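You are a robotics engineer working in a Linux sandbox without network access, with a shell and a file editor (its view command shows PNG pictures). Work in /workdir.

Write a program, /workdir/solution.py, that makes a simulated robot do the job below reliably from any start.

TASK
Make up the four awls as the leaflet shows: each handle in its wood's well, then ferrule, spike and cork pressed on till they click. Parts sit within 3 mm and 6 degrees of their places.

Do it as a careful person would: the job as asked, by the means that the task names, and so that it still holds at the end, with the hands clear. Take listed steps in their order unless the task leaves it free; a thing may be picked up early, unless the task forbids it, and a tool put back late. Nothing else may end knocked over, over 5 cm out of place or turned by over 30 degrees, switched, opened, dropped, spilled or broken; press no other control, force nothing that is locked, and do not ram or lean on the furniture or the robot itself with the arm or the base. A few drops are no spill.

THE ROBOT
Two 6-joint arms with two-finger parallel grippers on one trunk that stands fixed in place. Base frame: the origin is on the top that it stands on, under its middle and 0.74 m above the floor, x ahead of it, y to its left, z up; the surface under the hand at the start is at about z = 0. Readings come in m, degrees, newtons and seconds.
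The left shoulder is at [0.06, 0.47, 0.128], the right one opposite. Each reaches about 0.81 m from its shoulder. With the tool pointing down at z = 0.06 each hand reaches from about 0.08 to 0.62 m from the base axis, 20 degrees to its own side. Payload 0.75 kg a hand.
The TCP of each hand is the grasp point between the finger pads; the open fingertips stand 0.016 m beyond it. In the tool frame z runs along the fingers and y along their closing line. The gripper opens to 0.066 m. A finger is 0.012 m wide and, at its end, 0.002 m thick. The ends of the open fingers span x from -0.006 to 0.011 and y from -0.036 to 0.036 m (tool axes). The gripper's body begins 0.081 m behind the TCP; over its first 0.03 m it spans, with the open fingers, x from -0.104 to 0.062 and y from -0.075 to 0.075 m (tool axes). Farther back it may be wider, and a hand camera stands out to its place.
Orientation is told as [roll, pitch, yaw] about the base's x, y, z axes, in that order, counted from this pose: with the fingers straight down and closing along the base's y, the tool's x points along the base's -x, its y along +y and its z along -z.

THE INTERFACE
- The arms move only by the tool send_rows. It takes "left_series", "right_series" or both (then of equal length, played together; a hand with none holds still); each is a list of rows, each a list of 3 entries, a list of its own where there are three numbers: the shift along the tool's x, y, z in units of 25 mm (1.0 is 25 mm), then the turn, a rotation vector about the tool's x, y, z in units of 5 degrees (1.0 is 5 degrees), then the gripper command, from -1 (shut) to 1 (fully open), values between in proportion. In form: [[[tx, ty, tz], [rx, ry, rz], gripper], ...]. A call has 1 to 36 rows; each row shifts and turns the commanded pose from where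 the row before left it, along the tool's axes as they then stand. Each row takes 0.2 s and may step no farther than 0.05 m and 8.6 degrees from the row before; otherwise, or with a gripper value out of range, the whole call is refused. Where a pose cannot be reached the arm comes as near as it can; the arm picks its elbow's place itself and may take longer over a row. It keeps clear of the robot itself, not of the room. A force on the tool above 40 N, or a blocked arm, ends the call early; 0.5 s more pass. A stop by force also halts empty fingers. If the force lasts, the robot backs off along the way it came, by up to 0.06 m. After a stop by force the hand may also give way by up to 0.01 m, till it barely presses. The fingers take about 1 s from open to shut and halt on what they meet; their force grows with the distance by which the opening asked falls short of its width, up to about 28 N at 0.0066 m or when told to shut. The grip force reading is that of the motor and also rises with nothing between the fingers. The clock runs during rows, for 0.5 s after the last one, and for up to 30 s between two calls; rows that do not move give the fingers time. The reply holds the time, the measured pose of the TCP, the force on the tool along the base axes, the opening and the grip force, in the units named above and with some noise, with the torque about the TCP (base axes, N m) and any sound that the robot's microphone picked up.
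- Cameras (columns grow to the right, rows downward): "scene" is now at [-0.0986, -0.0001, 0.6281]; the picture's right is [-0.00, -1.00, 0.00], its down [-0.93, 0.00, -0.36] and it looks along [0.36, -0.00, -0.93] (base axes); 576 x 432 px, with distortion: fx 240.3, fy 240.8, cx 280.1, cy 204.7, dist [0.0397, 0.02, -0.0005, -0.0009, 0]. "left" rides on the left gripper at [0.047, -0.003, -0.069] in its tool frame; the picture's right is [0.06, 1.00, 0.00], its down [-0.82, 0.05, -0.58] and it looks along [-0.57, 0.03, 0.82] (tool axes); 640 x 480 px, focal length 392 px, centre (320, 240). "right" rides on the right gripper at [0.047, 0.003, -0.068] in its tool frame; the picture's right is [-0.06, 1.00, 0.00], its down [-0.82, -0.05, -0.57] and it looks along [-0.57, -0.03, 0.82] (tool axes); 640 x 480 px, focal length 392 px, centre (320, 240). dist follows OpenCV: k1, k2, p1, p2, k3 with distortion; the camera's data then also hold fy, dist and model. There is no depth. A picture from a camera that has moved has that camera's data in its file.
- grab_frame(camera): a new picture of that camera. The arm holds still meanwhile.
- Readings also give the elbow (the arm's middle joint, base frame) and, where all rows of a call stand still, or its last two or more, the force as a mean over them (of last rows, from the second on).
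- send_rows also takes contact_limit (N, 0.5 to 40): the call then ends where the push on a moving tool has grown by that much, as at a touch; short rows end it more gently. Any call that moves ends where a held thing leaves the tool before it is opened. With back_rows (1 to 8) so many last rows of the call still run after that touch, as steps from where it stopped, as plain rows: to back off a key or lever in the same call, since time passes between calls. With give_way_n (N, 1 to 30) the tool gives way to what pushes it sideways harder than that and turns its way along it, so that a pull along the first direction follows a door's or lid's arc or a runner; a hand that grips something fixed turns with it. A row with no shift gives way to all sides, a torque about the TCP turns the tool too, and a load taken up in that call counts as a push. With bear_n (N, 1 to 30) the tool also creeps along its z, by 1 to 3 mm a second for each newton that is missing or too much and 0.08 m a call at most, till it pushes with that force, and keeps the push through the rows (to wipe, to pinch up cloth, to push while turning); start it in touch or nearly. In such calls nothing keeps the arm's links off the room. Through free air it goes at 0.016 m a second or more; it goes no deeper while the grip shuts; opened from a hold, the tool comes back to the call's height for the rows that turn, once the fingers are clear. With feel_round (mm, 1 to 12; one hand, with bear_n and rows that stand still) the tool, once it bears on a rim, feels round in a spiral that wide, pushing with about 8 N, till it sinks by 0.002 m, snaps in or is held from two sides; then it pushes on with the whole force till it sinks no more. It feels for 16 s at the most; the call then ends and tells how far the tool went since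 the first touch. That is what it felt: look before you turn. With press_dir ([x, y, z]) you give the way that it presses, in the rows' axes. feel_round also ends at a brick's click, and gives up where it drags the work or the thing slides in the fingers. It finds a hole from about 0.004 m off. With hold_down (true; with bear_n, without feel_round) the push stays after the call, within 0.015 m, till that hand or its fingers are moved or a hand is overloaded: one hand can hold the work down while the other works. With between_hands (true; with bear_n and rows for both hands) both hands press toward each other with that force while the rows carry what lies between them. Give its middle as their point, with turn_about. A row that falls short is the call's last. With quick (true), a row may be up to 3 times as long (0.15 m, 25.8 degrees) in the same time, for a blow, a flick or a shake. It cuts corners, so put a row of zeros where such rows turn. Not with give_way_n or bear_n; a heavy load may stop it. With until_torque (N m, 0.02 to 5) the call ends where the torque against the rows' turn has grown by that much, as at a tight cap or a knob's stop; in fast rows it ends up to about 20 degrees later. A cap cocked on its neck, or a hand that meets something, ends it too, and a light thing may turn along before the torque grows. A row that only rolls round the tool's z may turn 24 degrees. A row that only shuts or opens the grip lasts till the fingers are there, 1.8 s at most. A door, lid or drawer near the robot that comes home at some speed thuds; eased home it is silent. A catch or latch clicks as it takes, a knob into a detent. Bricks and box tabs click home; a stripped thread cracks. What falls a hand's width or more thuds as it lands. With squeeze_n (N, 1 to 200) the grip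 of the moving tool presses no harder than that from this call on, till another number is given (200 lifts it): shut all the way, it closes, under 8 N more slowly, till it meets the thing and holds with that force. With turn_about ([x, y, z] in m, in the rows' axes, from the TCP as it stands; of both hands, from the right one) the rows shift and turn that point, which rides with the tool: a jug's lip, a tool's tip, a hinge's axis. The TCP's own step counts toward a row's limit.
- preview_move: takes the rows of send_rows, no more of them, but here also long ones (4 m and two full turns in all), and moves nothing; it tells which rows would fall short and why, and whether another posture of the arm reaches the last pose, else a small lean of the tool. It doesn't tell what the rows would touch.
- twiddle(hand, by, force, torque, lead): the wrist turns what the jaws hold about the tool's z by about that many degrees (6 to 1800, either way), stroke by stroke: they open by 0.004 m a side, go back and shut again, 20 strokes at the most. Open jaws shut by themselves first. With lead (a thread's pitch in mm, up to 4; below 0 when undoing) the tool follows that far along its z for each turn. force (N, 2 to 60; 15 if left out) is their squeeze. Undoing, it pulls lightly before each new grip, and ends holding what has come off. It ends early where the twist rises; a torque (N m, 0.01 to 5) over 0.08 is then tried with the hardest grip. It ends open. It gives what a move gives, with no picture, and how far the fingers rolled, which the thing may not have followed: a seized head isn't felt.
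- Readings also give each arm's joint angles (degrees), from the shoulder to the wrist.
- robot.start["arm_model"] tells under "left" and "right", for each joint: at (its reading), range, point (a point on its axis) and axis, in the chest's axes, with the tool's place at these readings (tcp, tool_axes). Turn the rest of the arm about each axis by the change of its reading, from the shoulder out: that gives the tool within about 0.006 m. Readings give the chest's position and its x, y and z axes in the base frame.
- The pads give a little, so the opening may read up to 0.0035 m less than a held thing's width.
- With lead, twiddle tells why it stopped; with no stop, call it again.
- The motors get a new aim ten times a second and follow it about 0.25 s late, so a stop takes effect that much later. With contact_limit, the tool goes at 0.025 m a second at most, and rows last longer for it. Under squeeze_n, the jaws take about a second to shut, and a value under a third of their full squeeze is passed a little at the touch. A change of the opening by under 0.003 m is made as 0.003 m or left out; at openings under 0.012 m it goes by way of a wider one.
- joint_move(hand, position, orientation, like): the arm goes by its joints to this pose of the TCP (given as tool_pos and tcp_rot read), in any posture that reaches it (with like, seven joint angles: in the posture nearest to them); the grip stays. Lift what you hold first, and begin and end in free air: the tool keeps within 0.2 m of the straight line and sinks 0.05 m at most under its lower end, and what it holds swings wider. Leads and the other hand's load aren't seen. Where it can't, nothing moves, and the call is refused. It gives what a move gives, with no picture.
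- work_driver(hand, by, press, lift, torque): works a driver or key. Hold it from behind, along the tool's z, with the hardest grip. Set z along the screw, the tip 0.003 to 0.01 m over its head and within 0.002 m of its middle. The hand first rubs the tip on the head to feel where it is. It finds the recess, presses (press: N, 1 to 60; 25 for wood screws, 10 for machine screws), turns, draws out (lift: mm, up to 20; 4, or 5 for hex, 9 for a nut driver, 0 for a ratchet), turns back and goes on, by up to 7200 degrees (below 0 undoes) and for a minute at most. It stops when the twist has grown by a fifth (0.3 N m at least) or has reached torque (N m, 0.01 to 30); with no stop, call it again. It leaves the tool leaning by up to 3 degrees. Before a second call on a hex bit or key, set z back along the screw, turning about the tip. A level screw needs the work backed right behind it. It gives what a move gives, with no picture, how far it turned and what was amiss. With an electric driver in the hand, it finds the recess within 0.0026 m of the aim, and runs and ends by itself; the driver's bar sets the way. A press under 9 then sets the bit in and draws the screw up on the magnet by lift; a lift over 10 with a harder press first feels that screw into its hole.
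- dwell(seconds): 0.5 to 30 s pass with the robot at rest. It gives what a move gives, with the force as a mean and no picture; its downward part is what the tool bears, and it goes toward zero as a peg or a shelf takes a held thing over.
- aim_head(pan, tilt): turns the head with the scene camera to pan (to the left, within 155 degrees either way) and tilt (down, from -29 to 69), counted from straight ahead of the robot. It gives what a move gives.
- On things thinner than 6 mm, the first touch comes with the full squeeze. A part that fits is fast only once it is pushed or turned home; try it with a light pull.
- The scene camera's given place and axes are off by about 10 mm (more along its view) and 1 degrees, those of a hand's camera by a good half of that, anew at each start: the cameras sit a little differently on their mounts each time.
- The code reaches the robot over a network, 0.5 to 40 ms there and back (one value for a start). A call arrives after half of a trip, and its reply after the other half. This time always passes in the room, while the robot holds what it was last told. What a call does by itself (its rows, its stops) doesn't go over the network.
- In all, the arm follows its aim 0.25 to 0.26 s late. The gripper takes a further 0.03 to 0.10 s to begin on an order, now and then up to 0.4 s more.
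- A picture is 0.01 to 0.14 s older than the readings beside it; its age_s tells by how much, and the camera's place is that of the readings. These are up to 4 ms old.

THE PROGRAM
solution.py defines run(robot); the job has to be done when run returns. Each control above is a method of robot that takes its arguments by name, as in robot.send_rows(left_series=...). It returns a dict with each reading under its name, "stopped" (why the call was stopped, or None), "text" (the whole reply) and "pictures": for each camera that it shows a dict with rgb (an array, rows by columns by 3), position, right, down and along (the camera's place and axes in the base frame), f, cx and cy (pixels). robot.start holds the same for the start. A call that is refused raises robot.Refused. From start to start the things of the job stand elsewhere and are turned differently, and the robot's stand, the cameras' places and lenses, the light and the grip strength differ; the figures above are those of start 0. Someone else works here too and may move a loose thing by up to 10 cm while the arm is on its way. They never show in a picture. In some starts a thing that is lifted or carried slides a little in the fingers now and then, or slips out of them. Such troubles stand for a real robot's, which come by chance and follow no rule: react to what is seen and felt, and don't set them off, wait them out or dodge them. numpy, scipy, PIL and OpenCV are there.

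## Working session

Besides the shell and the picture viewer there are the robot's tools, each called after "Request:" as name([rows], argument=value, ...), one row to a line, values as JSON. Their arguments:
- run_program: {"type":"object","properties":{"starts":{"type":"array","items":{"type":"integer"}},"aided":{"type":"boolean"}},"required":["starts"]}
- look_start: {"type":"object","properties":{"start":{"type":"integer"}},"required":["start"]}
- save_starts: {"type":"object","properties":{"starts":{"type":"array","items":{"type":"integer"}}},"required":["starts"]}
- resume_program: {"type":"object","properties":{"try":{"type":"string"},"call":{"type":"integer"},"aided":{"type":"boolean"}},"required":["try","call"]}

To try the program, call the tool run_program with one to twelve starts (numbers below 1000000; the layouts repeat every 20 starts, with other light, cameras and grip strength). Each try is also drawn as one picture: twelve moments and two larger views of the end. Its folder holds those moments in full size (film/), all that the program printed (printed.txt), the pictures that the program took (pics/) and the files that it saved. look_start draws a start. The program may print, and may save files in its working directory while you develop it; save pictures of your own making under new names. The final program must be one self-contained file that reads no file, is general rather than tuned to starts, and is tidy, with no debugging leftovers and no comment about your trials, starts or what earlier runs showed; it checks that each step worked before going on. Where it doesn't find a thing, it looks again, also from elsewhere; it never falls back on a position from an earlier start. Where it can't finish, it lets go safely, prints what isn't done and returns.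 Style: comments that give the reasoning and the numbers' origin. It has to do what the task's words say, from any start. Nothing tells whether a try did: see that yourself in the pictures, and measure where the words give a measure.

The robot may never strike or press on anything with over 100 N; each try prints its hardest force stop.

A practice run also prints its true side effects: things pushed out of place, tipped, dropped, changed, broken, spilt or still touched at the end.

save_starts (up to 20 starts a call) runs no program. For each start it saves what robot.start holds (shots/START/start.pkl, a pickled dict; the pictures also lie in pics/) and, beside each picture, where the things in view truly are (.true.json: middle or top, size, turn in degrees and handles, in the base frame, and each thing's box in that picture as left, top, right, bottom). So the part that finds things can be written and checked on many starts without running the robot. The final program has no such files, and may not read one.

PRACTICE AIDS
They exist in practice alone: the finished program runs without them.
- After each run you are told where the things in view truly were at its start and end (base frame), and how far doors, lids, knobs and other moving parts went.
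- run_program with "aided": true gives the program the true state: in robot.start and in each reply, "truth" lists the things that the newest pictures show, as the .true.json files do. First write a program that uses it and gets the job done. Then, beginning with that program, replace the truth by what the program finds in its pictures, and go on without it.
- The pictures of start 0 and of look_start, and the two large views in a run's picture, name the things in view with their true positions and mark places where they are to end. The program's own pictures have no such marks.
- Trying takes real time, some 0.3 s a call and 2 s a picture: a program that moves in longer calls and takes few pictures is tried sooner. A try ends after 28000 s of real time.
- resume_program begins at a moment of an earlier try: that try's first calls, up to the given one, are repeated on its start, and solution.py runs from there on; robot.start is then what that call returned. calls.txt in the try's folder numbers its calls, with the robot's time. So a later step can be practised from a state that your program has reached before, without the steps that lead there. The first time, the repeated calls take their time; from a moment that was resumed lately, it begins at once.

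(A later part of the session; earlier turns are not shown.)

```bash
cd /workdir && cat src/d_arm.py
```

```text
# ---------------------------------------------------------------- calibration and arm motion

class Calibration:
    """A Kalman filter for what the readings get wrong. Per arm it holds an offset for each joint and
    a small twist of the tool, and then the place and turn of the rack, which is screwed down and so
    serves as the target in every picture that shows it."""

    # The hand is said to be 2 to 6 degrees off; most of that is in the wrist.
    ARM_DOUBT = np.r_[np.radians([1.2, 0.5, 0.6, 3, 2.5, 2.5]), [0.5 * MM] * 3, [0.35 * DEG] * 3]
    RACK_DOUBT = np.r_[0.02, 0.02, 0.2 * MM, 2 * DEG]
    # What constant offsets leave unexplained in a single posture.
    POSTURE_DOUBT = np.r_[[0.4 * MM] * 3, [0.12 * DEG] * 3]

    def __init__(self):
        self.x = np.r_[np.zeros(26), RACK_HEIGHT, 0]
        self.P = np.diag(np.r_[self.ARM_DOUBT, self.ARM_DOUBT, self.RACK_DOUBT] ** 2)
        self.rack = Body(RACK, np.eye(4))

    def place_rack(self, T):
        self.x[[24, 25, 27]] = *T[:2, 3], azimuth_of(T[:3, 0])
        self.rack.T = pose(self.x[24:27], about(Z, self.x[27]))

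    def fix_rack(self):
        """From here on the rack defines the frame, so that what has been found stays where it is."""
        self.P -= self.P[:, 24:] @ np.linalg.solve(self.P[24:, 24:], self.P[24:])

    def update(self, arm, picture, blockers):
        """Fits the rack in a hand's picture and corrects the hand's pose by it. Tells whether the rack was seen."""
        rack, hand = self.rack.T, arm.hand.T
        arm_to_rack = carry(rack[:3, 3] - hand[:3, 3])
        H = np.zeros((6, 28))
        H[:3, 24:27], H[5, 27] = np.eye(3), 1
        H[:, arm.slot] = -arm_to_rack @ np.c_[arm.chain.jacobian(arm.q + arm.errors[:6], hand[:3, 3]), np.kron(np.eye(2), hand[:3, :3])]
        S = H @ self.P @ H.T + arm_to_rack @ np.diag(self.POSTURE_DOUBT ** 2) @ arm_to_rack.T
        seen, reaches = Body(RACK, rack), (7, 5, 3, 2, 2)
        if np.sqrt(S.diagonal()[:3].max()) > 2 * MM:
            ray = unit(rack[:3, 3] - picture.eye)
            guesses = [nudged(rack, np.r_[ray * depth * MM, 0, 0, yaw * DEG]) for depth in (-15, 0, 15) for yaw in (-4, 0, 4)]
            seen.T, reaches = picture.search(seen, blockers, 70, guesses, blur=4)[1], (14, 10) + reaches
        [quality], C = fit([(picture, seen)], [(seen, rack, np.linalg.inv(S))], blockers, reaches)
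        if quality.share < 0.75 or quality.count < 75:
            return False
        K = self.P @ H.T @ np.linalg.inv(S)
        self.x += K @ twist_to(rack, seen.T)
        self.P -= K @ (S - C) @ K.T
        self.rack.T = pose(self.x[24:27], about(Z, self.x[27]))
        # What remains belongs to this posture: the hand takes it up until it next travels.
        arm.correct(self.rack.T @ inverse(seen.T) @ hand)
        return True


class Arm:
    """One arm. Angles (q) are as the motors read them; poses are where the hand truly is."""

    # The wrist keeps 22 degrees from its singularity. Beyond 76 degrees toward the other shoulder
    # the upper arm meets the trunk, and with the elbow bent by less than 26 the height is unsteady.
    LOW, HIGH = np.radians([[-75.5, -50, 26, -165, 22, -165], [100, 70, 148, 165, 120, 165]])
    # The joints are springs (N m per radian) that sag under the arm's weight (N at the elbow, the wrist and
    # 0.1 m beyond it) and stick until the command leads them by an angle, plus a share of their sag.
    # These figures are a least-squares fit to small moves in many postures.
    STIFFNESS, WEIGHTS = np.array([43, 265, 227, 78, 37, 10.4]), (10.5, 4.3, 3.2)
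    STICKING, SHARE = np.radians([0.095, 0.58, 0.42, 0.064, 0.106, 0.2]), np.array([0, 0.405, 0, 0.2, 0.2, 0])
    WIDEST = 0.066

    def __init__(self, robot, side, calibration):
        self.robot, self.side, self.calibration = robot, side, calibration
        self.outward = 1 if side == "left" else -1
        self.slot = slice(0, 12) if side == "left" else slice(12, 24)
        self.chain = Chain(robot.start["arm_model"][side], np.array(robot.start["chest position"]))
        self.hand, self.local, self.corrected, self.held = Body(None, np.eye(4)), np.eye(4), False, None
        self.sighted = set()  # the awls that it has seen in this posture
        self.grip, self.clicks, self.in_step, self.slides = 1.0, 0, False, 0
        self.take(robot.start)
        self.aim, self.sent = self.chain.forward(self.q), self.q
        self.mount = inverse(self.aim) @ camera_pose(robot.start["pictures"][side])
        self.camera = Body(None, self.mount, self.hand)

    # ---- where it is

    @property
    def errors(self):
        return self.calibration.x[self.slot]

    @property
    def tool(self):
        return pose(self.errors[6:9], turn(self.errors[9:])) @ self.local

    def pose_at(self, q):
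        return self.chain.forward(q + self.errors[:6]) @ self.tool

    def solve(self, T):
        return self.chain.solve(T @ inverse(self.tool)) - self.errors[:6]

    def spare(self, q):
        """How far the angles are inside their limits; below zero, they are outside."""
        q = q * [self.outward, 1, 1, 1, 1, 1]
        return np.minimum(q - self.LOW, self.HIGH - q)

    def correct(self, T):
        """Takes T as the hand's true pose in this posture; None goes back to the calibration."""
        self.local, self.corrected, self.sighted = np.eye(4), T is not None, set()
        if self.corrected:
            self.local = inverse(self.pose_at(self.q)) @ T
        self.hand.T = self.pose_at(self.q)

    def take(self, reply):
        R = Rotation.from_euler("xyz", reply[self.side + "_tcp_rot"], degrees=True).as_matrix() @ attitude(0, 0)
        self.q = self.chain.solve(pose(reply[self.side + "_tool_pos"], R))
        self.opening = reply[self.side + "_opening"]
        self.clicks += "snap" in str(reply.get("heard"))
        self.hand.T, self.hand.shape = self.pose_at(self.q), finger_shape(self.opening)

    def picture(self):
        reply = self.robot.grab_frame(camera=self.side)
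        shot = reply["pictures"][self.side]
        self.clicks += "snap" in str(reply.get("heard"))
        self.q = self.chain.solve(camera_pose(shot) @ inverse(self.mount))  # the joints creep between calls
        self.hand.T = self.pose_at(self.q)
        return Picture(shot, self.camera)

    def find_fingers(self, picture):
        """Shifts the camera on its mount until the fingers are where the picture shows them."""
        fingers = Body(self.hand.shape, self.hand.T)
        self.camera.T = self.mount
        ray = unit(fingers.T[:3, 3] - picture.eye)
        seen = picture.search(fingers, [], 110, [shifted(fingers.T, ray * k * MM) for k in range(-30, 31, 2)], blur=3)[1]
        self.camera.world = self.hand.T @ inverse(seen) @ self.camera.world
        [quality], _ = fit([(picture, self.hand)], [(self.camera, self.hand.T @ self.mount, spread(6, 0.4))], [], (8, 5, 3, 2, 2))
        return quality.share > 0.8

    # ---- how it moves

    def send(self, commands, **options):
        """One row for each set of commanded angles. A stop or a row that falls short is a setback."""
        for first in range(0, len(commands), 36):
            rows, aim = [], self.aim
            for T in self.chain.forward(np.array(commands[first:first + 36])):
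                step = (twist_to(aim, T).reshape(2, 3) @ aim[:3, :3] / [[0.025], [5 * DEG]]).round(7)
                rows.append([*step.tolist(), self.grip])
                aim = T
            reply = self.robot.send_rows(**{self.side + "_series": rows}, **options)
            self.take(reply)
            if reply["stopped"] or "out of reach" in reply["text"]:
                self.aim, self.sent, self.in_step = self.chain.forward(self.q), self.q, False
                raise Setback(reply["stopped"] or "a pose was out of reach")
            self.aim = aim
        self.sent = commands[-1]

    def band(self, q):
        """The middle and half the width of the band of commands within which the joints stay at these angles."""
        frames, elbow, wrist = self.chain.frames(q)
        loads = zip(self.WEIGHTS, (elbow, wrist, wrist + 0.1 * frames[5][:, 2]), (2, 3, 6))
        sag = sum(weight * self.chain.jacobian(q, place)[2] * (np.arange(6) < bearers) for weight, place, bearers in loads) / self.STIFFNESS
        return q + sag, self.STICKING + self.SHARE * np.abs(sag)

    def follow(self, path, fine=False):
        """Goes through these angles. Each joint's command keeps to the band's edge while the joint moves, and
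        for two more rows as it lags. Then it returns to the middle, where the joint does not creep on."""
        path = np.array([self.q, *path] + [path[-1]] * 3)
        steps = np.diff(path, axis=0)
        moving = np.sign(steps) * (np.abs(steps) > 0.004 * DEG)
        way = moving.copy()
        for lag in (1, 2):
            way[lag:] = np.where(way[lag:], way[lag:], moving[:-lag])
        middle, half = np.swapaxes([self.band(q) for q in path[1:]], 0, 1)
        commands = middle + way * half
        if fine:  # the robot ignores steps of about a millimetre, unless the tool also turns a little
            commands[-3::-2, 5] -= 1 * DEG
        self.send(commands)

    def swing(self, corners):
        """Straight lines in joint space, in rows of at most 30 mm and 6 degrees, halting at each corner."""
        path = []
        for a, b in zip([self.q, *corners], corners):
            T = self.chain.forward(np.linspace(a, b, 21))
            steps = np.array([length(twist_to(A, B).reshape(2, 3)) for A, B in zip(T, T[1:])])
            rows = int(20 * (steps / [0.03, 6 * DEG]).max()) + 2
            path += [*np.linspace(a, b, rows + 1)[1:], b]
        self.follow(path[:-1])

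    def slide(self, goal, free=True, step=0.008):
        """A straight line to a pose, or by a shift."""
        begin = self.hand.T
        twist = np.r_[goal, 0, 0, 0] if np.ndim(goal) == 1 else twist_to(begin, goal)
        rows = int(max(length(twist[:3]) / step, length(twist[3:]) / (4 * DEG))) + 2
        path = self.solve(np.array([nudged(begin, twist * k / rows) for k in range(1, rows + 1)]))
        if self.spare(path[-1]).min() < min(-8 * DEG, self.spare(self.q).min() - 2 * DEG):
            raise Setback("a pose was beyond the joints' limits")
        before = self.q
        self.follow(path, fine=True)
        note('slid', twist_to(self.chain.forward(path[-1]), self.chain.forward(self.q)) * TW, (self.q - path[-1]) / DEG * 10, (path[-1] - before) / DEG) if free else 0  #D
        if free and np.abs(self.q - before)[1:3].min() > 0.3 * DEG:
            # A steady miss means that the robot's commanded pose is not quite the one kept here.
            self.slides += 1
            self.aim = shifted(self.aim, (self.chain.forward(self.q) - self.chain.forward(path[-1]))[:3, 3] / min(5, 1 + self.slides))

    def trim(self, point, goal, beyond=0.0):
        """Takes a point that rides with the hand to a goal nearby, and on downward by beyond. The wrist's first two
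        joints line it up, then the shoulder moves alone: these have little play, and friction holds the others."""
        J = self.chain.jacobian(self.q + self.errors[:6], point)[:3]
        wrist, shoulder = np.zeros((2, 6))
        shoulder[1], *wrist[3:5] = np.linalg.solve(J[:, [1, 3, 4]], goal - point)
        shoulder[1] -= beyond / J[2, 1]
        shares = np.linspace(0, 1, 3 + int(length(J @ shoulder) / 0.003))[:, None]
        self.follow([self.q + wrist / 2, self.q + wrist, *(self.q + wrist + shoulder * shares)], fine=True)

    def lift(self, point, height):
        """Raises or lowers a point that rides with the hand by the shoulder alone."""
        self.trim(point, point, -height)

    def press(self, point, force, depth):
        """Pushes down with a point that rides with the hand, 3 N more at each step, until there is a click,
        the force is reached or the hand has sunk by depth. Sideways drift is steered against. Returns how far it sank."""
        clicks, hold, grip = self.clicks, self.hand.T, apply(inverse(self.hand.T), point)
        rock = np.r_[np.zeros(5), 1.5 * DEG]  # makes the robot take small steps, as in follow
        middle, half = self.band(self.q)
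        self.sent = middle - half * np.sign(self.chain.jacobian(self.q, point)[2]) * [0, 1, 1, 0, 1, 0]
        for _ in range(round(force / 3)):
            now = apply(self.hand.T, grip)
            J = self.chain.jacobian(self.q + self.errors[:6], now)
            drift = (point - now) * [1, 1, 0]
            drift = np.r_[unit(drift) * max(0, length(drift) - 0.4 * MM), 0.5 * twist_to(self.hand.T, hold)[3:]]
            step = J[:3].T @ (-3 * UP) / self.STIFFNESS + 0.7 * np.linalg.solve(J, drift)
            self.send([self.sent + step / 2 + rock, self.sent + step, self.sent + step + rock, self.sent + step])
            note('press', 3 * (_ + 1), (apply(self.hand.T, grip) - point) / MM, self.robot.last[self.side + '_force'], self.opening, self.clicks > clicks)  #D
            sunk = point[2] - apply(self.hand.T, grip)[2]
            if self.clicks > clicks or sunk > depth:
                break
        self.send(np.linspace(self.sent, self.band(self.q)[0], 5)[1:])
        return sunk

    def set_opening(self, width, wait=True):
        self.grip = float(np.clip(2 * width / self.WIDEST - 1, -1, 1))
        if wait:
            self.send([self.sent] * 3)

    def get_in_step(self):
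        """Rows count from the commanded pose, which is not told; a joint move sets it to a known one."""
        self.sent = self.band(self.q)[0]
        self.aim = self.chain.forward(self.sent)
        angles = Rotation.from_matrix(self.aim[:3, :3] @ attitude(0, 0)).as_euler("xyz", degrees=True)
        self.take(self.robot.joint_move(hand=self.side, position=self.aim[:3, 3].tolist(), orientation=angles.tolist()))
        self.in_step, self.slides = True, 0
```

```bash
cd /workdir && sed -n 1,125p src/f_find.py && cat devhook.py && cat t_rel.py
```

```text
# ---------------------------------------------------------------- finding things

class Kind:
    """What a sort of thing is like. Measures are given in mm along its axis, from its foot.

    colour: the middle and half the range of what Backdrop measures on it. areas: the least and the
    most that it covers in a view (square mm). balls: (station, radius) of balls that cover it.
    lying: the height of its foot's middle and the slope of its axis (degrees) when on its side.
    station, width: where it is gripped, and the opening that is read there. entry, home: the height
    over the handle's foot at which its foot meets the awl (or the well), and at which it is seated."""

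    def __init__(self, name, shape, colour, areas, balls=(), lying=None, station=0, width=0, entry=0, home=0):
        self.name, self.shape, self.colour, self.areas, self.lying = name, shape, np.array(colour), areas, lying
        self.balls = np.array([[0, 0, s, r] for s, r in balls]).reshape(-1, 4) * MM
        self.station, self.width, self.entry, self.home = np.array([station, width, entry, home]) * MM
        self.middle = np.vstack(shape.pieces).mean(0)
        self.opening = self.width + 0.014  # on the way to it and from it

    def fits(self, opening):
        """Whether shut fingers that read this opening can have it between them."""
        return abs(opening - self.width) < min(2.5 * MM, self.width / 2)

    def on_side(self, place, azimuth):
        """Lying on the table with its middle over a place and its top toward the azimuth."""
        R = about(Z, azimuth) @ about(Y, (90 - self.lying[1]) * DEG)
        return pose([*(place - R @ self.middle)[:2], self.lying[0] * MM], R)

    def rests(self, picture, pixel):
        """The ways in which it can rest on the table with its middle at a pixel: first those in
        which it is laid out, then those in which it may end after a fall."""
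        place = picture.on_level(pixel, self.middle[2]) * [1, 1, 0]
        if self is HOLDER:
            return [[pose(place, about(Z, a)) for a in np.radians(np.arange(-90, 90, 8))]]
        azimuths = np.radians(np.arange(0, 360 if self is HANDLES else 180, 4 if self is SPIKES else 18))
        lying = [self.on_side(picture.on_level(pixel, self.lying[0] * MM), a) for a in azimuths]
        return [lying] if self is SPIKES else [lying, [pose(place)]] if self is CORKS else [[pose(place)], lying]


HANDLES = Kind("handle", HANDLE, [(0, 0.5, 0), (0.8, 0.4, 0.5)], (500, 9000),
               [(12, 18.5), (28, 18.5), (44, 14.5), (60, 13), (74, 9)], (17, -4), 75, 11.5, 22.2, 0)
FERRULES = Kind("ferrule", FERRULE, [(-0.15, 0.33, -0.4), (0.37, 0.08, 0.24)], (50, 900), [(7, 10.5)], (8.4, 0), 9, 15.8, 80, 66)
SPIKES = Kind("spike", SPIKE, [(0, 0.2, 0), (1, 0.2, 0.2)], (100, 900), [(s, 4) for s in range(2, 92, 8)], (2.5, 0), 40, 3.7, 80, 56)
CORKS = Kind("cork", CORK, [(0.54, 0.34, -0.24), (0.26, 0.08, 0.08)], (120, 1300), [(6, 10.5), (18, 10)], (8.7, -2), 16, 14.6, 148, 133)
STEPS = (HANDLES, FERRULES, SPIKES, CORKS)  # in the leaflet's order
HOLDER = Kind("spike block", BLOCK, [(0.55, 0.38, -0.28), (0.3, 0.12, 0.12)], (4500, 20000))
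WOODS = {"BLACKWOOD": (-0.7, 0.21, -0.02), "BOXWOOD": (0.54, 0.37, -0.57), "PADAUK": (0.25, 0.9, -0.2), "PURPLEHEART": (-0.22, 0.63, 0.37)}
TABLE_LO, TABLE_HI = np.array([-0.1, -0.5]), np.array([0.68, 0.56])  # the part of the table that the arms reach


class Part(Body):
    """A thing of the job. Its parent is the hand that holds it, or the block or handle that it sits in."""

    def __init__(self, kind, T, parent=None):
        super().__init__(kind.shape, T, parent)
        self.kind, self.wood, self.seated, self.clicked = kind, None, False, False
        self.hold = None  # its pose in the hand, as gripped
        self.range = 0  # how far off the camera was that placed it; a poor view counts as farther
        self.presses = 0  # how often it has been pressed with the full force
        self.doubts = 0  # how many pictures in a row have not shown it where it should be

    @property
    def middle(self):
        return apply(self.world, self.kind.middle)

    @property
    def upright(self):
        return self.world[2, 2] > np.cos(20 * DEG)

    def balls(self, T):
        return np.c_[apply(T, self.kind.balls[:, :3]), self.kind.balls[:, 3]]

    def attach(self, parent):
        T, self.parent = self.world, parent
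        self.world = T

    def settle(self):
        """Puts it exactly on the table, standing or lying."""
        if self.upright:
            self.T = pose(self.middle * [1, 1, 0], about(Z, azimuth_of(self.T[:3, 0])))
        else:
            self.T = self.kind.on_side(self.middle, azimuth_of(self.T[:3, 2]))

    def fit_on_table(self, picture, blockers):
        """Lays its outline on the picture's edges; lying, it is tried both ways round."""
        guesses, results = [self.T], []
        if not self.upright and self.kind in (CORKS, SPIKES):
            guesses.append(self.kind.on_side(self.middle, azimuth_of(-self.T[:3, 2])))
        for self.T in guesses:
            doubt = spread([4, 4, 0.6], [0.5, 0.5, 10])
            if not self.upright:
                doubt = spread([4, 4, 0.6], [5, 5 if self.kind is HANDLES else 1.5, 12], about(Z, azimuth_of(self.T[:3, 2])))
            scale = picture.f * MM / length(self.middle - picture.eye)  # pixels per mm
            reaches = (10,) * (self.kind is HOLDER) + (max(4, 2 * scale), 3, 2, 2)
            results.append((fit([(picture, self)], [(self, self.T, doubt)], blockers, reaches)[0][0], self.T))
        quality, self.T = max(results, key=lambda result: result[0].closeness)
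        self.settle()
        return quality


class Backdrop:
    """Sorts a picture's pixels into bare table, known bodies, and what stands out from the table."""

    def __init__(self, picture, bodies, balls):
        self.picture = picture
        grid = np.stack(np.meshgrid(*[np.arange(1.5, n, 4) for n in picture.size]), -1)
        spots = picture.on_level(grid.reshape(-1, 2), 0)
        rays = unit(picture.rays(grid.reshape(-1, 2)))
        free = (rays[:, 2] < -0.35) & ((spots[:, :2] > TABLE_LO) & (spots[:, :2] < TABLE_HI)).all(1)
        for *centre, radius in balls:
            free &= length(np.cross(rays, centre - picture.eye)) > radius
        for body in bodies:
            free[free] = ~body.hides(picture.eye, spots[free])
        free = cv2.erode(free.reshape(grid.shape[:2]).astype(np.uint8), np.ones((3, 3), np.uint8))
        self.free = cv2.resize(free, tuple(picture.size), interpolation=cv2.INTER_NEAREST)
        # Brightness of red, and red and blue against green, as logarithms: shadows leave the last two alone.
        shade = np.log(cv2.GaussianBlur(picture.rgb, (0, 0), 0.8) + 10)
        colour = shade[..., [0, 0, 2]] - shade[..., 1:2] * np.float32([0, 1, 1])
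        self.colour = colour - (np.median(colour[self.free > 0][::7], 0) if self.free.any() else 0)
        dark = np.clip(-self.colour[..., 0] - 0.4, 0, 0.3) / 4  # blackwood has little colour
        self.thing = np.clip((length(self.colour[..., 1:]) + dark - 0.06) / 0.14, 0, 1).astype(np.float32)

    def window(self, shape, T, margin):
        pixels, depth = self.picture.project(apply(T, np.vstack(shape.pieces)))


# ======== development only ========
import pickle, time, sys, os, traceback, io, base64
np.set_printoptions(precision=1, suppress=True, linewidth=190, floatmode='fixed')
TW = np.array([1e3, 1e3, 1e3, 57.3, 57.3, 57.3])
DEV = {}
def note(*a):
    r = DEV.get('robot')
    print('[%d]' % r.n if r else '', *[('%.2f' % x if isinstance(x, (float, np.floating)) else x) for x in a], flush=True)
def draw(pic, bodies, blockers, gain=None):
    im = np.clip(pic.rgb[:, :, ::-1] * (gain or min(2.5, 215 / np.percentile(pic.rgb, 95))), 0, 255).astype('u1')
    for b in bodies:
        col = (0, 0, 255) if isinstance(b, Part) and b.kind is HANDLES else (255, 0, 255) if isinstance(b, Part) else (0, 255, 0)
        px = np.round(pic.outline(b, blockers)[1]).astype(int); im[px[:, 1], px[:, 0]] = col
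    return im[::-1, ::-1].copy()
def _names(): return {k: v for k, v in globals().items() if isinstance(v, (type, Kind, Turned, Compound)) and k[0] != '_' and k[0].isupper() and k != 'Rotation'}
def freeze(o):
    ids = {id(v): k for k, v in _names().items()}
    class P(pickle.Pickler):
        def persistent_id(self, x): return 'robot' if isinstance(x, Logged) else ids.get(id(x))
    f = io.BytesIO(); P(f).dump(o); return f.getvalue()
def thaw(data, robot):
    class U(pickle.Unpickler):
        def persistent_load(self, k): return robot if k == 'robot' else globals()[k]
    return U(io.BytesIO(data)).load()
class Abort(BaseException): pass
class Logged:
    """Logs every call; replays a log when there is no real robot."""
    def __init__(self, robot, replay=None, n=0):
        self.real, self.replay, self.n = robot, replay, n
        self.log = {}; self.start = self.last = robot.start if robot else replay[n][2]; self.Refused = getattr(robot, 'Refused', KeyError); self.spent = 0
        self.log[n] = ('start', {}, {k: v for k, v in self.start.items()}); self.checks = {}; self.truth = []; self.pending = None; self.job = None; self.stop_at = None; DEV['robot'] = self
    def flush(self):
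        if self.pending and self.job and self.real:
            n, arm, pic = self.pending; b = self.job.bench
            cv2.imwrite('o%04d.png' % n, draw(pic, [arm.hand, b.rack] + b.parts, b.blockers(arm)), [cv2.IMWRITE_PNG_COMPRESSION, 1])
            for t in self.truth if self.checks else []:
                k = [k for k in STEPS if k.name in t['name']]; key = (t['name'], *np.round(t['centre'], 2))
                if k and key not in DEV.setdefault('odd', []) and min([length(p.middle - t['centre']) for p in b.of_kind(k[0])], default=1) > 0.022:
                    DEV['odd'].append(key); note('TRUTH unmodelled', t['name'], np.array(t['centre']) * 1e3, t['tilt'])
        self.pending = None
    def check(self):
        self.checks[self.n] = freeze(self.job)
    def __getattr__(self, name):
        def call(**kw):
            self.flush(); n = self.n + 1
            if self.real is None:
                if n not in self.replay or self.replay[n][0] != name or n == self.stop_at: raise Abort(n, name)
                rep = self.replay[n][2]
                for s in rep.get('pictures', {}).values():
                    if isinstance(s['rgb'], bytes): s['rgb'] = cv2.imdecode(np.frombuffer(s['rgb'], 'u1'), 1)
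            else:
                t = time.time()
                try: rep = getattr(self.real, name)(**kw)
                except self.Refused as e:
                    note('REFUSED', name, e); raise
                self.spent += time.time() - t
                small = dict(rep); small['pictures'] = {k: dict(s, rgb=cv2.imencode('.png', s['rgb'])[1].tobytes()) for k, s in (rep.get('pictures') or {}).items()} if name == 'grab_frame' else {}
                self.log[n] = (name, kw, small)
            self.n = n
            if name != 'grab_frame': self.last = rep
            elif rep.get('truth'): self.truth = rep['truth']
            if rep.get('stopped') or rep.get('heard'): note('!!', rep.get('stopped'), rep.get('heard'))
            return rep
        return call
_picture, _advance, _recover = Arm.picture, Job.advance, Job.recover
def _pic(self):
    p = _picture(self); self.robot.pending = (self.robot.n, self, p); DEV['pic'] = p; DEV['arm'] = self; return p
def _adv(self, kind, early=False):
    self.robot.check(); return _advance(self, kind, early)
def _rec(self):
    DEV['setbacks'] = DEV.get('setbacks', 0) + 1
    if DEV['setbacks'] > DEV.get('most', 8): raise Abort('too many setbacks')
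    return _recover(self)
Arm.picture, Job.advance, Job.recover = _pic, _adv, _rec
def dev_run(robot, body, state=None, n=0):
    robot = Logged(robot, n=n); t0 = time.time(); c0 = time.process_time()
    job = robot.job = thaw(state, robot) if state else Job(robot)
    try: body(job)
    except (Exception, Abort): traceback.print_exc(file=sys.stdout)
    finally:
        robot.flush(); robot.check(); pickle.dump(robot.checks, open('checks.pkl', 'wb')); pickle.dump(robot.log, open('log.pkl', 'wb'))
        print('spent %.0f of %.0f s, cpu %.0f, calls %d, t %.0f' % (robot.spent, time.time() - t0, time.process_time() - c0, robot.n, robot.last['t'])); print(' ' * 2700)
from dev import *
import builtins
quiet=lambda *a: None
def feed(arm,log,n):
    if not hasattr(arm,'sighted'): arm.sighted=set()
    rep=log[n][2]; arm.take(log[max(k for k in log if k<n and 'left_opening' in log[k][2])][2])
    class R:
        pending=None
        def grab_frame(self,camera):
            r=dict(rep); r['pictures']={k:dict(s,rgb=cv2.imdecode(np.frombuffer(s['rgb'],'u1'),1)) for k,s in rep['pictures'].items()}; return r
    R.n=n; arm.robot=R()
IMS=[]
def evaluate(run,verbose=False,only=None):
    ck=sorted(pickle.load(open(rundir(run)+'/checks.pkl','rb'))); log=getlog(run); rows=[]
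    g=globals(); import dev; keep=dev.note; dev.note=keep if only else quiet
    for a0,a,b in zip(ck,ck[1:],ck[2:]):
        if only and a not in only: continue
        job=load(run,a); arm=[x for x in job.bench.arms if x.held]
        if not arm or arm[0].held.kind is HANDLES or job.deliveries: continue
        old=arm[0]; job=load(run,a0); be=job.bench; arm=be.arms[old.side=='right']; kind=old.held.kind
        fr=[n for n in frames(log,a0+1) if n<=a][-3:]; grip=max(k for k in log if k<fr[-1] and log[k][0]=='send_rows')-2
        arm.take(log[grip][2]); arm.correct(None); cands=[p for p in be.of_kind(kind) if not p.seated]
        if not cands: continue
        part=min(cands,key=lambda p:length(apply(p.world,UP*kind.station)-apply(arm.hand.T,PAD)))
        try:
            for n,far in zip(fr,(True,False)): feed(arm,log,n); be.see(arm,part,far)
        except Setback: print(a,'lost'); continue
        arm.take(log[grip][2]); part.attach(arm.hand)
        axis, pad = part.T[:3, 2], apply(part.T, UP * kind.station)
        part.T = part.hold = pose(pad * [1, 0, 1], rotation_onto(axis, axis * [1, 0, 1])) @ pose(-pad) @ part.T; arm.held=part; hold0=part.hold
        feed(arm,log,fr[-1]); pic=be.look(arm)
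        if 0: IMS.append(overlay(pic,[part],be.blockers(arm),(pic.project(part.middle)[0],70),3,1.3))
        be.see_held(arm,pic)
        if 0: IMS.append(overlay(pic,[part],be.blockers(arm),(pic.project(part.middle)[0],70),3,1.3))
        arm=[arm]
        arm=arm[0]; part=arm.held; be=job.bench
        if getattr(part,'hold',None) is None: part.hold=part.T
        fr=[n for n in frames(log,a+1) if n<=b][:5]; first=True; out=[]
        for n in fr:
            rep=log[n][2]; tr=rep.get('truth') or []
            feed(arm,log,n)
            if first: arm.correct(None); first=False
            hs=[h for h in be.of_kind(HANDLES) if h.seated]; pic=be.look(arm)
            h=min(hs,key=lambda h:length((h.middle-part.middle)[:2]))
            if length((h.middle-part.middle)[:2])>0.04: break
            sa=be.see_awl(arm,pic,h); sh=be.see_held(arm,pic)
            if only and n==fr[1]: IMS.append(overlay(pic,[part]+be.riders(h),be.blockers(arm),(pic.project(apply(h.world,UP*(0.08 if part.kind is SPIKES else 0.1)))[0],55),4,1.2))
            th=[t for t in tr if h.wood.lower() in t['name']]; tp=[t for t in tr if part.kind.name in t['name']]
            c=apply(part.world,UP*part.shape.height/2); ch=apply(h.world,UP*part.kind.entry)-UP*(part.kind.entry-0.04)
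            if not th or not tp: continue
            tp=min(tp,key=lambda t:length(np.array(t['centre'])-c))
            if length(np.array(tp['centre'])-c)>0.02: continue
            rel=(c-ch)/MM; trel=(np.array(tp['centre'])-th[0]['centre'])/MM
            over=(part.world[2,3]-h.world[2,3]-part.kind.entry)/MM
            ray=unit((part.world[:3,3]-pic.eye)*[1,1,0]); e=rel-trel; e=np.array([e@ray,e@np.cross(UP,ray),e[2]])
            elev=np.degrees(np.arcsin(-unit(part.world[:3,3]-pic.eye)[2]))
            if 2<over<15 and th[0]['tilt']==0:
                rows.append((STEPS.index(part.kind),*e)); mv=twist_to(arm.hand.T@hold0,part.world)*TW; out.append('zp %.1f zh %.1f mv %.1f %.1f %.1f '%(c[2]/MM-tp['centre'][2]/MM,ch[2]/MM-th[0]['centre'][2]/MM,mv[:3]@ray,mv[2],length(mv[3:]))+'%s a%s h%s t%.0f/%d'%(e.round(1),'%.2f'%sa if sa else sa,'%.2f'%sh if sh else sh,np.degrees(angle_between(part.world[:3,2],UP)),tp['tilt']))
        if verbose and out: print(a,part.kind.name[:5],h.wood[:4],'el %.0f'%elev,'C' if arm.corrected else '-',' | '.join(out[:1]))
    dev.note=keep
    return np.array(rows)
if __name__=='__main__':
    np.set_printoptions(precision=1,floatmode='fixed')
    rows=np.vstack([r for r in [evaluate(run,sys.argv[1]=='v') for run in sys.argv[2:]] if len(r)])
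    np.set_printoptions(precision=2)
    for k in (1,2,3):
        e=rows[rows[:,0]==k,1:]; print(STEPS[k].name,len(e),'mean',e.mean(0),'sd',e.std(0),'max',np.abs(e).max(0))
```

```bash
cd /workdir && cat src/c_vision.py
```

```text
# ---------------------------------------------------------------- shapes

def segment(a, b, count, lo=0.05, hi=0.95):
    """Points along a line, and its direction at each."""
    a, b = np.array(a, float), np.array(b, float)
    return a + np.linspace(lo, hi, count)[:, None] * (b - a), np.tile(unit(b - a), (count, 1))


def circle(centre, radius, count):
    a = (np.arange(count) + 0.5) * 2 * np.pi / count
    return centre + radius * np.c_[np.cos(a), np.sin(a), 0 * a], np.c_[-np.sin(a), np.cos(a), 0 * a]


class Convex:
    """A convex solid that can hide things and be run into."""

    def __init__(self, corners):
        self.corners = np.asarray(corners, float)
        self.planes = np.unique(ConvexHull(corners).equations.round(7), axis=0)

    def distance(self, points):
        """Exact before a face, too small off an edge, and so on the safe side."""
        return (self.planes[:, :3] @ points.reshape(-1, 3).T + self.planes[:, 3:]).max(0).reshape(points.shape[:-1])

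    def hides(self, eye, points):
        start = self.planes[:, :3] @ eye + self.planes[:, 3]
        rate = (points - eye) @ self.planes[:, :3].T
        t = -start / np.where(np.abs(rate) < 1e-12, 1e-12, rate)
        enter = np.where(rate < 0, t, 0).max(1)
        return np.maximum(enter, 0) < np.minimum(np.where(rate >= 0, t, 1).min(1), 0.995)


class Turned:
    """A part that is round about its z. The profile lists (radius, z) in mm from the middle of
    the foot outward, up and back in; a third entry marks a sharp edge that shows as a line."""

    def __init__(self, profile, trust):
        self.profile, self.trust = np.array([p[:2] for p in profile]) * MM, trust
        self.sharp = [i for i, p in enumerate(profile) if len(p) > 2]
        self.radius, self.height = self.profile.max(0)
        step = np.roll(self.profile, -1, 0) - self.profile
        self.normals = unit(np.c_[step[:, 1], -step[:, 0]])
        # Edge points lie closer on a thin part's ends, and wider apart along a long flank, so that both have a say.
        self.spacing = np.clip(self.radius / 8, 0.4 * MM, 1.3 * MM)
        at, normal = [], []
        for i, side in enumerate(length(step)):
            if self.normals[i, 0] > 0.05:
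                count = max(1, round(side / max(self.spacing, self.height / self.radius * 0.08 * MM)))
                at += [self.profile[i] + step[i] * (k + 0.5) / count for k in range(count)]
                normal += [self.normals[i]] * count
        self.flank, self.flank_normals = np.array(at), np.array(normal)
        rings = np.array([circle([0, 0, z], r, 14)[0] for r, z in self.profile])
        self.pieces = [np.vstack(rings[i:i + 2]) for i in np.flatnonzero(self.normals[:, 0] > 0.05)]
        # The section as a picture, 0.1 mm a cell, for testing lines of sight.
        self.section = np.zeros((int(self.height * 1e4) + 4, int(self.radius * 1e4) + 4), np.uint8)
        cv2.fillPoly(self.section, [np.round(self.profile * 1e4 + [0, 1]).astype(np.int32)], 1)
        self.section = cv2.erode(self.section, np.ones((3, 3), np.uint8))

    def outline(self, eye):
        """Edge points as seen from the eye: places, normals of their planes of sight (outward),
        and the colour step expected across them (none: anything may lie behind)."""
        reach, bearing = np.hypot(eye[0], eye[1]), np.arctan2(eye[1], eye[0])
        (r, z), (nr, nz) = self.flank.T, self.flank_normals.T
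        cos = (r - nz * (eye[2] - z) / nr) / reach
        points, normals = [], []
        for side in (1, -1):
            a = bearing + side * np.arccos(np.clip(cos, -1, 1))
            points.append(np.c_[r * np.cos(a), r * np.sin(a), z][np.abs(cos) < 1])
            normals.append(np.c_[nr * np.cos(a), nr * np.sin(a), nz][np.abs(cos) < 1])
        for i, (r, z) in enumerate(self.profile):
            if r < 0.5 * MM:
                continue
            ring, along = circle([0, 0, z], r, max(12, int(2 * np.pi * r / self.spacing)))
            faces = [np.c_[ring[:, :2] / r * n[0], np.full(len(ring), n[1])] for n in self.normals[[i - 1, i]]]
            seen = [((eye - ring) * n).sum(1) > 0 for n in faces]
            keep = seen[0] | seen[1] if i in self.sharp else seen[0] ^ seen[1]
            normal = unit(np.cross(ring - eye, along))
            normal *= np.sign((normal * (faces[0] + faces[1])).sum(1))[:, None]
            points.append(ring[keep])
            normals.append(normal[keep])
        points, normals = np.vstack(points), np.vstack(normals)
        keep = ~self.hides(eye, points + 0.15 * MM * normals)
        return points[keep], normals[keep], np.zeros((keep.sum(), 3))

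    def hides(self, eye, points):
        ray = points - eye
        flat = (ray[:, :2] ** 2).sum(1) + 1e-12
        nearest = -(ray[:, :2] @ eye[:2]) / flat
        half = np.sqrt(np.maximum(self.radius ** 2 - eye[:2] @ eye[:2] + nearest ** 2 * flat, 0) / flat)
        ends = np.sort((np.array([0, self.height]) - eye[2]) / (ray[:, 2:] + 1e-12), axis=1)
        lo = np.maximum(np.maximum(nearest - half, ends[:, 0]), 0)
        hi = np.minimum(np.minimum(nearest + half, ends[:, 1]), 0.996)
        near = np.flatnonzero(hi > lo)
        t = lo[near, None] + (hi - lo)[near, None] * np.linspace(0, 1, 40)
        x = eye + t[..., None] * ray[near, None]
        row = np.clip(np.round(x[..., 2] * 1e4 + 1).astype(int), 0, self.section.shape[0] - 1)
        col = np.clip(np.round(np.hypot(x[..., 0], x[..., 1]) * 1e4).astype(int), 0, self.section.shape[1] - 1)
        hidden = np.zeros(len(points), bool)
        hidden[near] = self.section[row, col].any(1)
        return hidden


class Compound:
    """A shape made of convex solids."""

    def __init__(self, solids):
        self.solids, self.pieces = solids, [solid.corners for solid in solids]

    def hides(self, eye, points):
        return np.any([solid.hides(eye, points) for solid in self.solids], axis=0)


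class Edged(Compound):
    """A shape with fixed edges. Each runs so that, seen from outside, the colour step given with
    it (red, green, blue) is met on crossing it from left to right."""

    trust = 50

    def __init__(self, edges, solids):
        super().__init__(solids)
        self.points, self.along = (np.vstack([e[0][k] for e in edges]) for k in (0, 1))
        self.steps = np.vstack([np.tile(unit(np.array(e[1], float)), (len(e[0][0]), 1)) for e in edges])

    def outline(self, eye):
        return self.points, unit(np.cross(self.points - eye, self.along)), self.steps


def box_corners(lo, hi):
    return np.array([[x, y, z] for x in (lo[0], hi[0]) for y in (lo[1], hi[1]) for z in (lo[2], hi[2])])


def rectangle(lo, hi, z, spacing):
    corners = [(lo[0], lo[1], z), (hi[0], lo[1], z), (hi[0], hi[1], z), (lo[0], hi[1], z)]
    return [segment(a, b, max(3, int(np.linalg.norm(np.subtract(a, b)) / spacing)), 0.08, 0.92)
            for a, b in zip(corners, corners[1:] + corners[:1])]


# The rack, measured in pictures. Its origin is on its top, in the middle of the row of wells; x
# points away from the labels.
RACK_HEIGHT = 0.0322
RACK_LO, RACK_HI = np.array([-0.046, -0.1446]), np.array([0.0295, 0.1446])
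WELLS = np.array([[0, y, 0] for y in (0.096, 0.032, -0.032, -0.096)])
LABEL_AT, LABEL_HALF = np.array([-0.034, 0]), np.array([0.00653, 0.02903])


def rack_shape():
    edges = [(side, (-1, -0.3, 0)) for side in rectangle(RACK_LO, RACK_HI, 0, 0.005)[:3]]
    for well in WELLS:
        middle = well[:2] + LABEL_AT
        edges += [(side, (0, -0.3, -1)) for side in rectangle(middle - LABEL_HALF, middle + LABEL_HALF, 0.0002, 0.003)]
        edges.append((circle(well, 0.01875, 32), (1, 1, 0.5)))
    return Edged(edges, [Convex(box_corners([*RACK_LO, -RACK_HEIGHT], [*RACK_HI, -0.0005]))])


def finger_shape(opening):
    """Both fingers in the tool's frame. The corners (mm, y from the pad) were triangulated in the
    hand cameras' pictures: the fingers meet at their tips and spread behind them."""
    near, far, outer = (9.0, 0.04, 16.1), (-0.9, -0.11, 15.8), (9.0, 1.57, 16.1)
    far_back, outer_back = (-18.1, 4.74, -31.0), (15.8, 16.5, -18.0)
    tip = [near, far, outer, (-0.9, 1.6, 15.8), (-25, 6.7, -50), (-25, 28, -50), (22.2, 6.7, -50), (22.2, 30.5, -50)]
    root = box_corners((-27, 8, -81), (24, 45, -42))
    edges, solids = [], []
    for side in (1, -1):
        def place(p):
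            return ((np.array(p) + [-1.0, 0, 0.4]) * MM + [0, opening / 2, 0]) * [1, side, 1]
        for a, b, count, lo, hi in ((near, far, 10, 0.1, 0.9), (far, far_back, 30, 0.03, 1), (outer_back, outer, 30, 0, 0.97)):
            points, along = segment(place(a), place(b), count, lo, hi)
            edges.append(((points, along * side), (1, 1, 1)))
        solids += [Convex(place(tip)), Convex(place(root))]
    return Edged(edges, solids)


RACK = rack_shape()

# The loose block that the spikes stand in, and the leaflet's folded card, measured like the rack.
# The block's origin is under its middle; the leaflet's is in the middle of its front foot.
BLOCK_HALF, BLOCK_HEIGHT = np.array([0.025, 0.08]), 0.028
BLOCK_HOLES = np.array([[0, y, 0.006] for y in (0.06, 0.02, -0.02, -0.06)])
BLOCK = Edged([(side, (-1, -0.3, 0)) for side in rectangle(-BLOCK_HALF, BLOCK_HALF, BLOCK_HEIGHT - 0.0012, 0.003)],
              [Convex(box_corners([*-BLOCK_HALF, 0], [*BLOCK_HALF, BLOCK_HEIGHT - 0.0016]))])
LEAFLET = Edged([(segment(a, b, count), (-1, 0, 0)) for a, b, count in (((0.02, 0.2, 0.062), (0, 0.2, 0.007), 20),
                                                                        ((0, 0.2, 0.007), (0, -0.2, 0.007), 50),
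                                                                        ((0, -0.2, 0.007), (0.02, -0.2, 0.062), 20))],
                [Convex([(x, y, z) for x, z in ((-0.006, 0), (0.0965, 0.28), (0.2, 0)) for y in (-0.22, 0.22)])])
# The window behind the leaflet, and the neighbours' leaflets to either side. The origin is under the
# leaflet's front foot, in line with the rack.
WALLS = Compound([Convex(box_corners(*ends)) for ends in (((0.21, -1, -0.1), (0.6, 1, 1)), ((-0.1, 0.7, 0), (0.3, 1, 0.3)),
                                                          ((-0.1, -1, 0), (0.3, -0.7, 0.3)))])

# The parts' profiles were fitted to their outlines in close pictures. Gloss shifts the edges of metal, so those count less.
HANDLE = Turned([(0, 0), (12.5, 0), (15.7, 1.6), (16.9, 6), (17, 20), (17, 29), (16.4, 34), (12.8, 44), (10, 53),
                 (10.2, 57), (11.4, 62), (11.1, 64), (10.6, 66), (6.25, 66), (6.25, 79), (5.5, 80), (3.5, 80),
                 (2.65, 79, "sharp"), (2.65, 56), (0, 56)], 30)
FERRULE = Turned([(7.1, 0), (8.05, 0), (8.42, 0.3), (8.42, 13.7), (8.05, 14), (7.1, 14), (6.7, 13.5), (6.6, 0.5)], 15)
SPIKE = Turned([(0, 0), (2, 0), (2.5, 0.5), (2.5, 66), (1.9, 78), (0.4, 92), (0, 92)], 10)
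CORK = Turned([(0, 15), (2.7, 15), (2.7, 1.2), (3.8, 0, "sharp"), (8.1, 0, "sharp"), (8.7, 1.2), (7.5, 22.8), (6.9, 24, "sharp"),
               (0, 24)], 15)


# ---------------------------------------------------------------- pictures and fitting

class Body:
    """A shape at a pose. With a parent, the pose is in the parent's frame and rides along."""

    def __init__(self, shape, T, parent=None):
        self.shape, self.T, self.parent = shape, T, parent
        self.covariance = None  # of its twist, after the last fit

    @property
    def world(self):
        return self.T if self.parent is None else self.parent.world @ self.T

    @world.setter
    def world(self, T):
        self.T = T if self.parent is None else inverse(self.parent.world) @ T

    def rides_on(self, other):
        return self is other or (self.parent is not None and self.parent.rides_on(other))

    def hides(self, eye, points):
        back = inverse(self.world)
        return self.shape.hides(apply(back, eye), apply(back, points))


def camera_pose(shot):
    return pose(shot["position"], nearest_rotation(np.transpose([shot["right"], shot["down"], shot["along"]])))


class Picture:
    """A picture, freed of lens distortion, and the body that is its camera."""

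    def __init__(self, shot, camera):
        self.camera, self.f = camera, shot["f"]
        self.centre = np.array([shot["cx"], shot["cy"]]) - 0.5  # pixel middles have whole numbers
        rgb = np.ascontiguousarray(shot["rgb"])
        if "dist" in shot:
            lens, plain = (np.array([[self.f, 0, self.centre[0]], [0, fy, self.centre[1]], [0, 0, 1]])
                           for fy in (shot["fy"], self.f))
            rgb = cv2.undistort(rgb, lens, np.asarray(shot["dist"], float), None, plain)
        self.rgb = rgb.astype(np.float32)
        self.size = np.array(rgb.shape[1::-1])

    @property
    def eye(self):
        return self.camera.world[:3, 3]

    def project(self, points):
        """Pixels and depths of points in the world."""
        x = apply(inverse(self.camera.world), points)
        return x[..., :2] / np.maximum(x[..., 2:], 1e-3) * self.f + self.centre, x[..., 2]

    def rays(self, pixels):
        xy = (np.asarray(pixels, float) - self.centre) / self.f
        return np.concatenate([xy, np.ones_like(xy[..., :1])], -1) @ self.camera.world[:3, :3].T

    def on_level(self, pixels, z):
        rays = self.rays(pixels)
        return self.eye + rays * (z - self.eye[2]) / rays[..., 2:]

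    def inside(self, pixels, border=4):
        return ((pixels > border) & (pixels < self.size - 1 - border)).all(-1)

    def sample(self, pixels, image=None):
        pixels = pixels.astype(np.float32)
        return cv2.remap(self.rgb if image is None else image, pixels[..., 0], pixels[..., 1],
                         cv2.INTER_LINEAR, borderMode=cv2.BORDER_REPLICATE)

    def silhouette(self, shape, T, corner, size):
        """A mask of the shape at this pose, in a window of the picture."""
        mask = np.zeros(size[::-1], np.uint8)
        for piece in shape.pieces:
            pixels = np.round((self.project(apply(T, piece))[0] - corner) * 16).astype(np.int32)
            cv2.fillConvexPoly(mask, cv2.convexHull(pixels), 1, shift=4)
        return mask

    def outline(self, body, blockers):
        """The body's edge points in view: world places, pixels, normals in the picture, the pixels
        that each moves along its normal for a shift in the world, and the colour steps."""
        T = body.world
        points, normals, steps = body.shape.outline(apply(inverse(T), self.eye))
        points, normals = apply(T, points), normals @ T[:3, :3].T
        pixels, depth = self.project(points)
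        keep = self.inside(pixels) & (depth > 0.02)
        for other in blockers:
            if other is not body and keep.any():
                # An edge within 2 pixels of something nearer is as good as hidden.
                aside = normals[keep] * (2 * depth[keep, None] / self.f)
                keep[keep] = ~(other.hides(self.eye, points[keep] + aside) | other.hides(self.eye, points[keep] - aside))
        flat = (normals @ self.camera.world[:3, :3])[:, :2]
        gain = normals * (self.f / (np.maximum(depth, 1e-3) * (np.linalg.norm(flat, axis=1) + 1e-9)))[:, None]
        return points[keep], pixels[keep], unit(flat)[keep], gain[keep], steps[keep]

    def edges(self, pixels, normals, steps, reach):
        """How far along each normal the edge lies, and its contrast against the local brightness."""
        s = np.arange(-2 * round(reach) - 5, 2 * round(reach) + 6) / 2
        line = pixels[:, None] + s[:, None] * normals[:, None]
        along = np.c_[-normals[:, 1], normals[:, 0]][:, None]
        cut = sum(self.sample(line + k * along) for k in (-1, 0, 1)) / 3
        slope = 2 * gaussian_filter1d(cut, 1.4, axis=1, order=1)
        known = steps.any(1)[:, None]
        rise = np.where(known, np.einsum("nkc,nc->nk", slope, steps), np.linalg.norm(slope, axis=2))
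        contrast = rise / (gaussian_filter1d(cut.mean(2), 4, axis=1) + 20)
        peak = (rise[:, 4:-4] >= rise[:, 3:-5]) & (rise[:, 4:-4] > rise[:, 5:-3])
        # Beyond a clear contrast, nearness counts for more than strength.
        merit = np.where(peak, np.tanh(contrast[:, 4:-4] / 0.12), 0) * np.exp(-0.5 * (s[4:-4] / (0.8 * reach)) ** 2)
        k, i = merit.argmax(1) + 4, np.arange(len(pixels))
        a, b, c = rise[i, k - 1], rise[i, k], rise[i, k + 1]
        offset = s[k] + 0.5 * np.clip(0.5 * (a - c) / np.minimum(a - 2 * b + c, -1e-6), -1, 1)
        return offset, np.where(merit.max(1) > 0, contrast[i, k], 0)

    def gradients(self, blur):
        smooth = np.log(cv2.GaussianBlur(self.rgb, (0, 0), blur) + 20)
        return np.stack([cv2.Sobel(smooth, cv2.CV_32F, *d) / 8 for d in ((1, 0), (0, 1))], 2) * blur

    def search(self, body, blockers, reach, variants=(None,), blur=1.5):
        """Slides the body's outline over the picture, for each of some poses of it. Returns the
        best score (0 to 1) and the world pose that goes with it."""
        field, kept, best = self.gradients(blur), body.T, (-1.0, body.world)
        stride = max(1, int(blur))
        grid = np.arange(-(int(reach) // stride), int(reach) // stride + 1) * stride
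        shifts = np.stack(np.meshgrid(grid, grid), -1).reshape(-1, 2)
        for variant in variants:
            if variant is not None:
                body.world = variant
            points, pixels, normals, _, steps = self.outline(body, blockers)
            if len(points) >= 12:
                pick = np.linspace(0, len(points) - 1, min(len(points), 120)).astype(int)
                at = np.clip(np.round(pixels[pick]).astype(int) + shifts[:, None], 0, self.size - 1)
                slope = field[at[..., 1], at[..., 0]]
                nx, ny = normals[pick].T[:, :, None].astype(np.float32)
                across = slope[..., 0, :] * nx + slope[..., 1, :] * ny
                if steps.any():
                    rise = (across * steps[pick].astype(np.float32)).sum(2)
                else:
                    lengthwise = slope[..., 1, :] * nx - slope[..., 0, :] * ny
                    rise = np.linalg.norm(across, axis=2) - np.linalg.norm(lengthwise, axis=2)
                score = np.tanh(rise / 0.08).mean(1) * (1 - 0.15 * (shifts ** 2).sum(1) / (reach ** 2 + 1))
                if score.max() > best[0]:
                    middle, depth = self.project(points.mean(0))
                    moved = (self.rays(middle + shifts[score.argmax()]) - self.rays(middle)) * depth
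                    best = score.max(), shifted(body.world, moved)
            body.T = kept
        return best


def carry(offset):
    """Turns a twist about one point into the same motion about a point that lies offset from it."""
    A = np.eye(6)
    A[:3, 3:] = np.cross(np.eye(3), offset).T
    return A


def spread(shift, tilt, axes=np.eye(3), pivot=np.zeros(3)):
    """Inverse covariance of a body's twist, from standard deviations (mm, degrees) along these axes
    that hold for a pivot, given as an offset from the body's origin."""
    info = np.zeros((6, 6))
    info[:3, :3] = axes @ np.diag(1 / (np.broadcast_to(shift, 3) * MM) ** 2) @ axes.T
    info[3:, 3:] = axes @ np.diag(1 / (np.broadcast_to(tilt, 3) * DEG) ** 2) @ axes.T
    return carry(pivot).T @ info @ carry(pivot)


# Of an outline's points in view: the share that lie on an edge, their number, and how exactly they lie there (0 to 1).
Quality = namedtuple("Quality", "share count closeness")


def fit(views, free, blockers, reaches=(6, 4, 3, 2, 2)):
    """Moves bodies until their outlines lie on the edges in the pictures.

    views: (picture, body) pairs. free: (body, expected world pose, inverse covariance) for each
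    body that may move, hands included. Returns the quality of each view, and the covariance of all the twists."""
    bodies = [body for body, _, _ in free]
    expected = [T if body.parent is None else inverse(body.parent.world) @ T for body, T, _ in free]
    size = 6 * len(free)
    swell = np.zeros(len(views))  # blur and gloss make an outline look a little fat or thin
    for reach in reaches:
        prior = np.diag(np.r_[np.zeros(size), np.full(len(views), 1 / 0.2 ** 2)])
        pull = np.r_[np.zeros(size), -swell]
        for k, (body, _, info) in enumerate(free):
            prior[6 * k:6 * k + 6, 6 * k:6 * k + 6] = info
            goal = expected[k] if body.parent is None else body.parent.world @ expected[k]
            pull[6 * k:6 * k + 6] = twist_to(body.world, goal)
        rows, misses, weights, quality = [np.zeros((0, len(pull)))], [[]], [[]], []
        for v, (picture, body) in enumerate(views):
            points, pixels, normals, gain, steps = picture.outline(body, blockers)
            if len(points) < 6:
                quality.append(Quality(0.0, 0, 0.0))
                continue
            miss, contrast = picture.edges(pixels + swell[v] * normals, normals, steps, reach)
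            J = np.zeros((len(points), len(pull)))
            J[:, size + v] = 1
            for k, mover in enumerate(bodies):
                sign = int(body.rides_on(mover)) - int(picture.camera.rides_on(mover))
                if sign:
                    J[:, 6 * k:6 * k + 6] = sign * np.c_[gain, np.cross(points - mover.world[:3, 3], gain)]
            found = (contrast > 0.025) & (np.abs(miss) < 1.0)
            quality.append(Quality(found.mean(), len(found), (found * np.exp(-(miss / 0.7) ** 2)).mean()))
            rows.append(J)
            misses.append(miss)
            # Neighbouring points err alike, so a view counts as a limited number of 0.35 pixel each.
            weights.append(np.clip((contrast - 0.015) / 0.05, 0, 1) * min(1, body.shape.trust / len(points)) / 0.35 ** 2)
        J, miss, weight = np.vstack(rows), np.concatenate(misses), np.concatenate(weights)
        step = np.zeros(len(pull))
        for width in reach * np.array([1.0, 0.6, 0.4, 0.25, 0.25]):
            w = weight / (1 + ((miss - J @ step) / width) ** 2) ** 2
            normal = prior + J.T @ (J * w[:, None])
            step = np.linalg.solve(normal, prior @ pull + J.T @ (w * miss))
        moved = [nudged(body.world, step[6 * k:6 * k + 6]) for k, body in enumerate(bodies)]
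        moved = [T if body.parent is None else inverse(body.parent.world) @ T for body, T in zip(bodies, moved)]
        for body, T in zip(bodies, moved):
            body.T = T
        swell += step[size:]
    return quality, np.linalg.inv(normal)[:size, :size]
```

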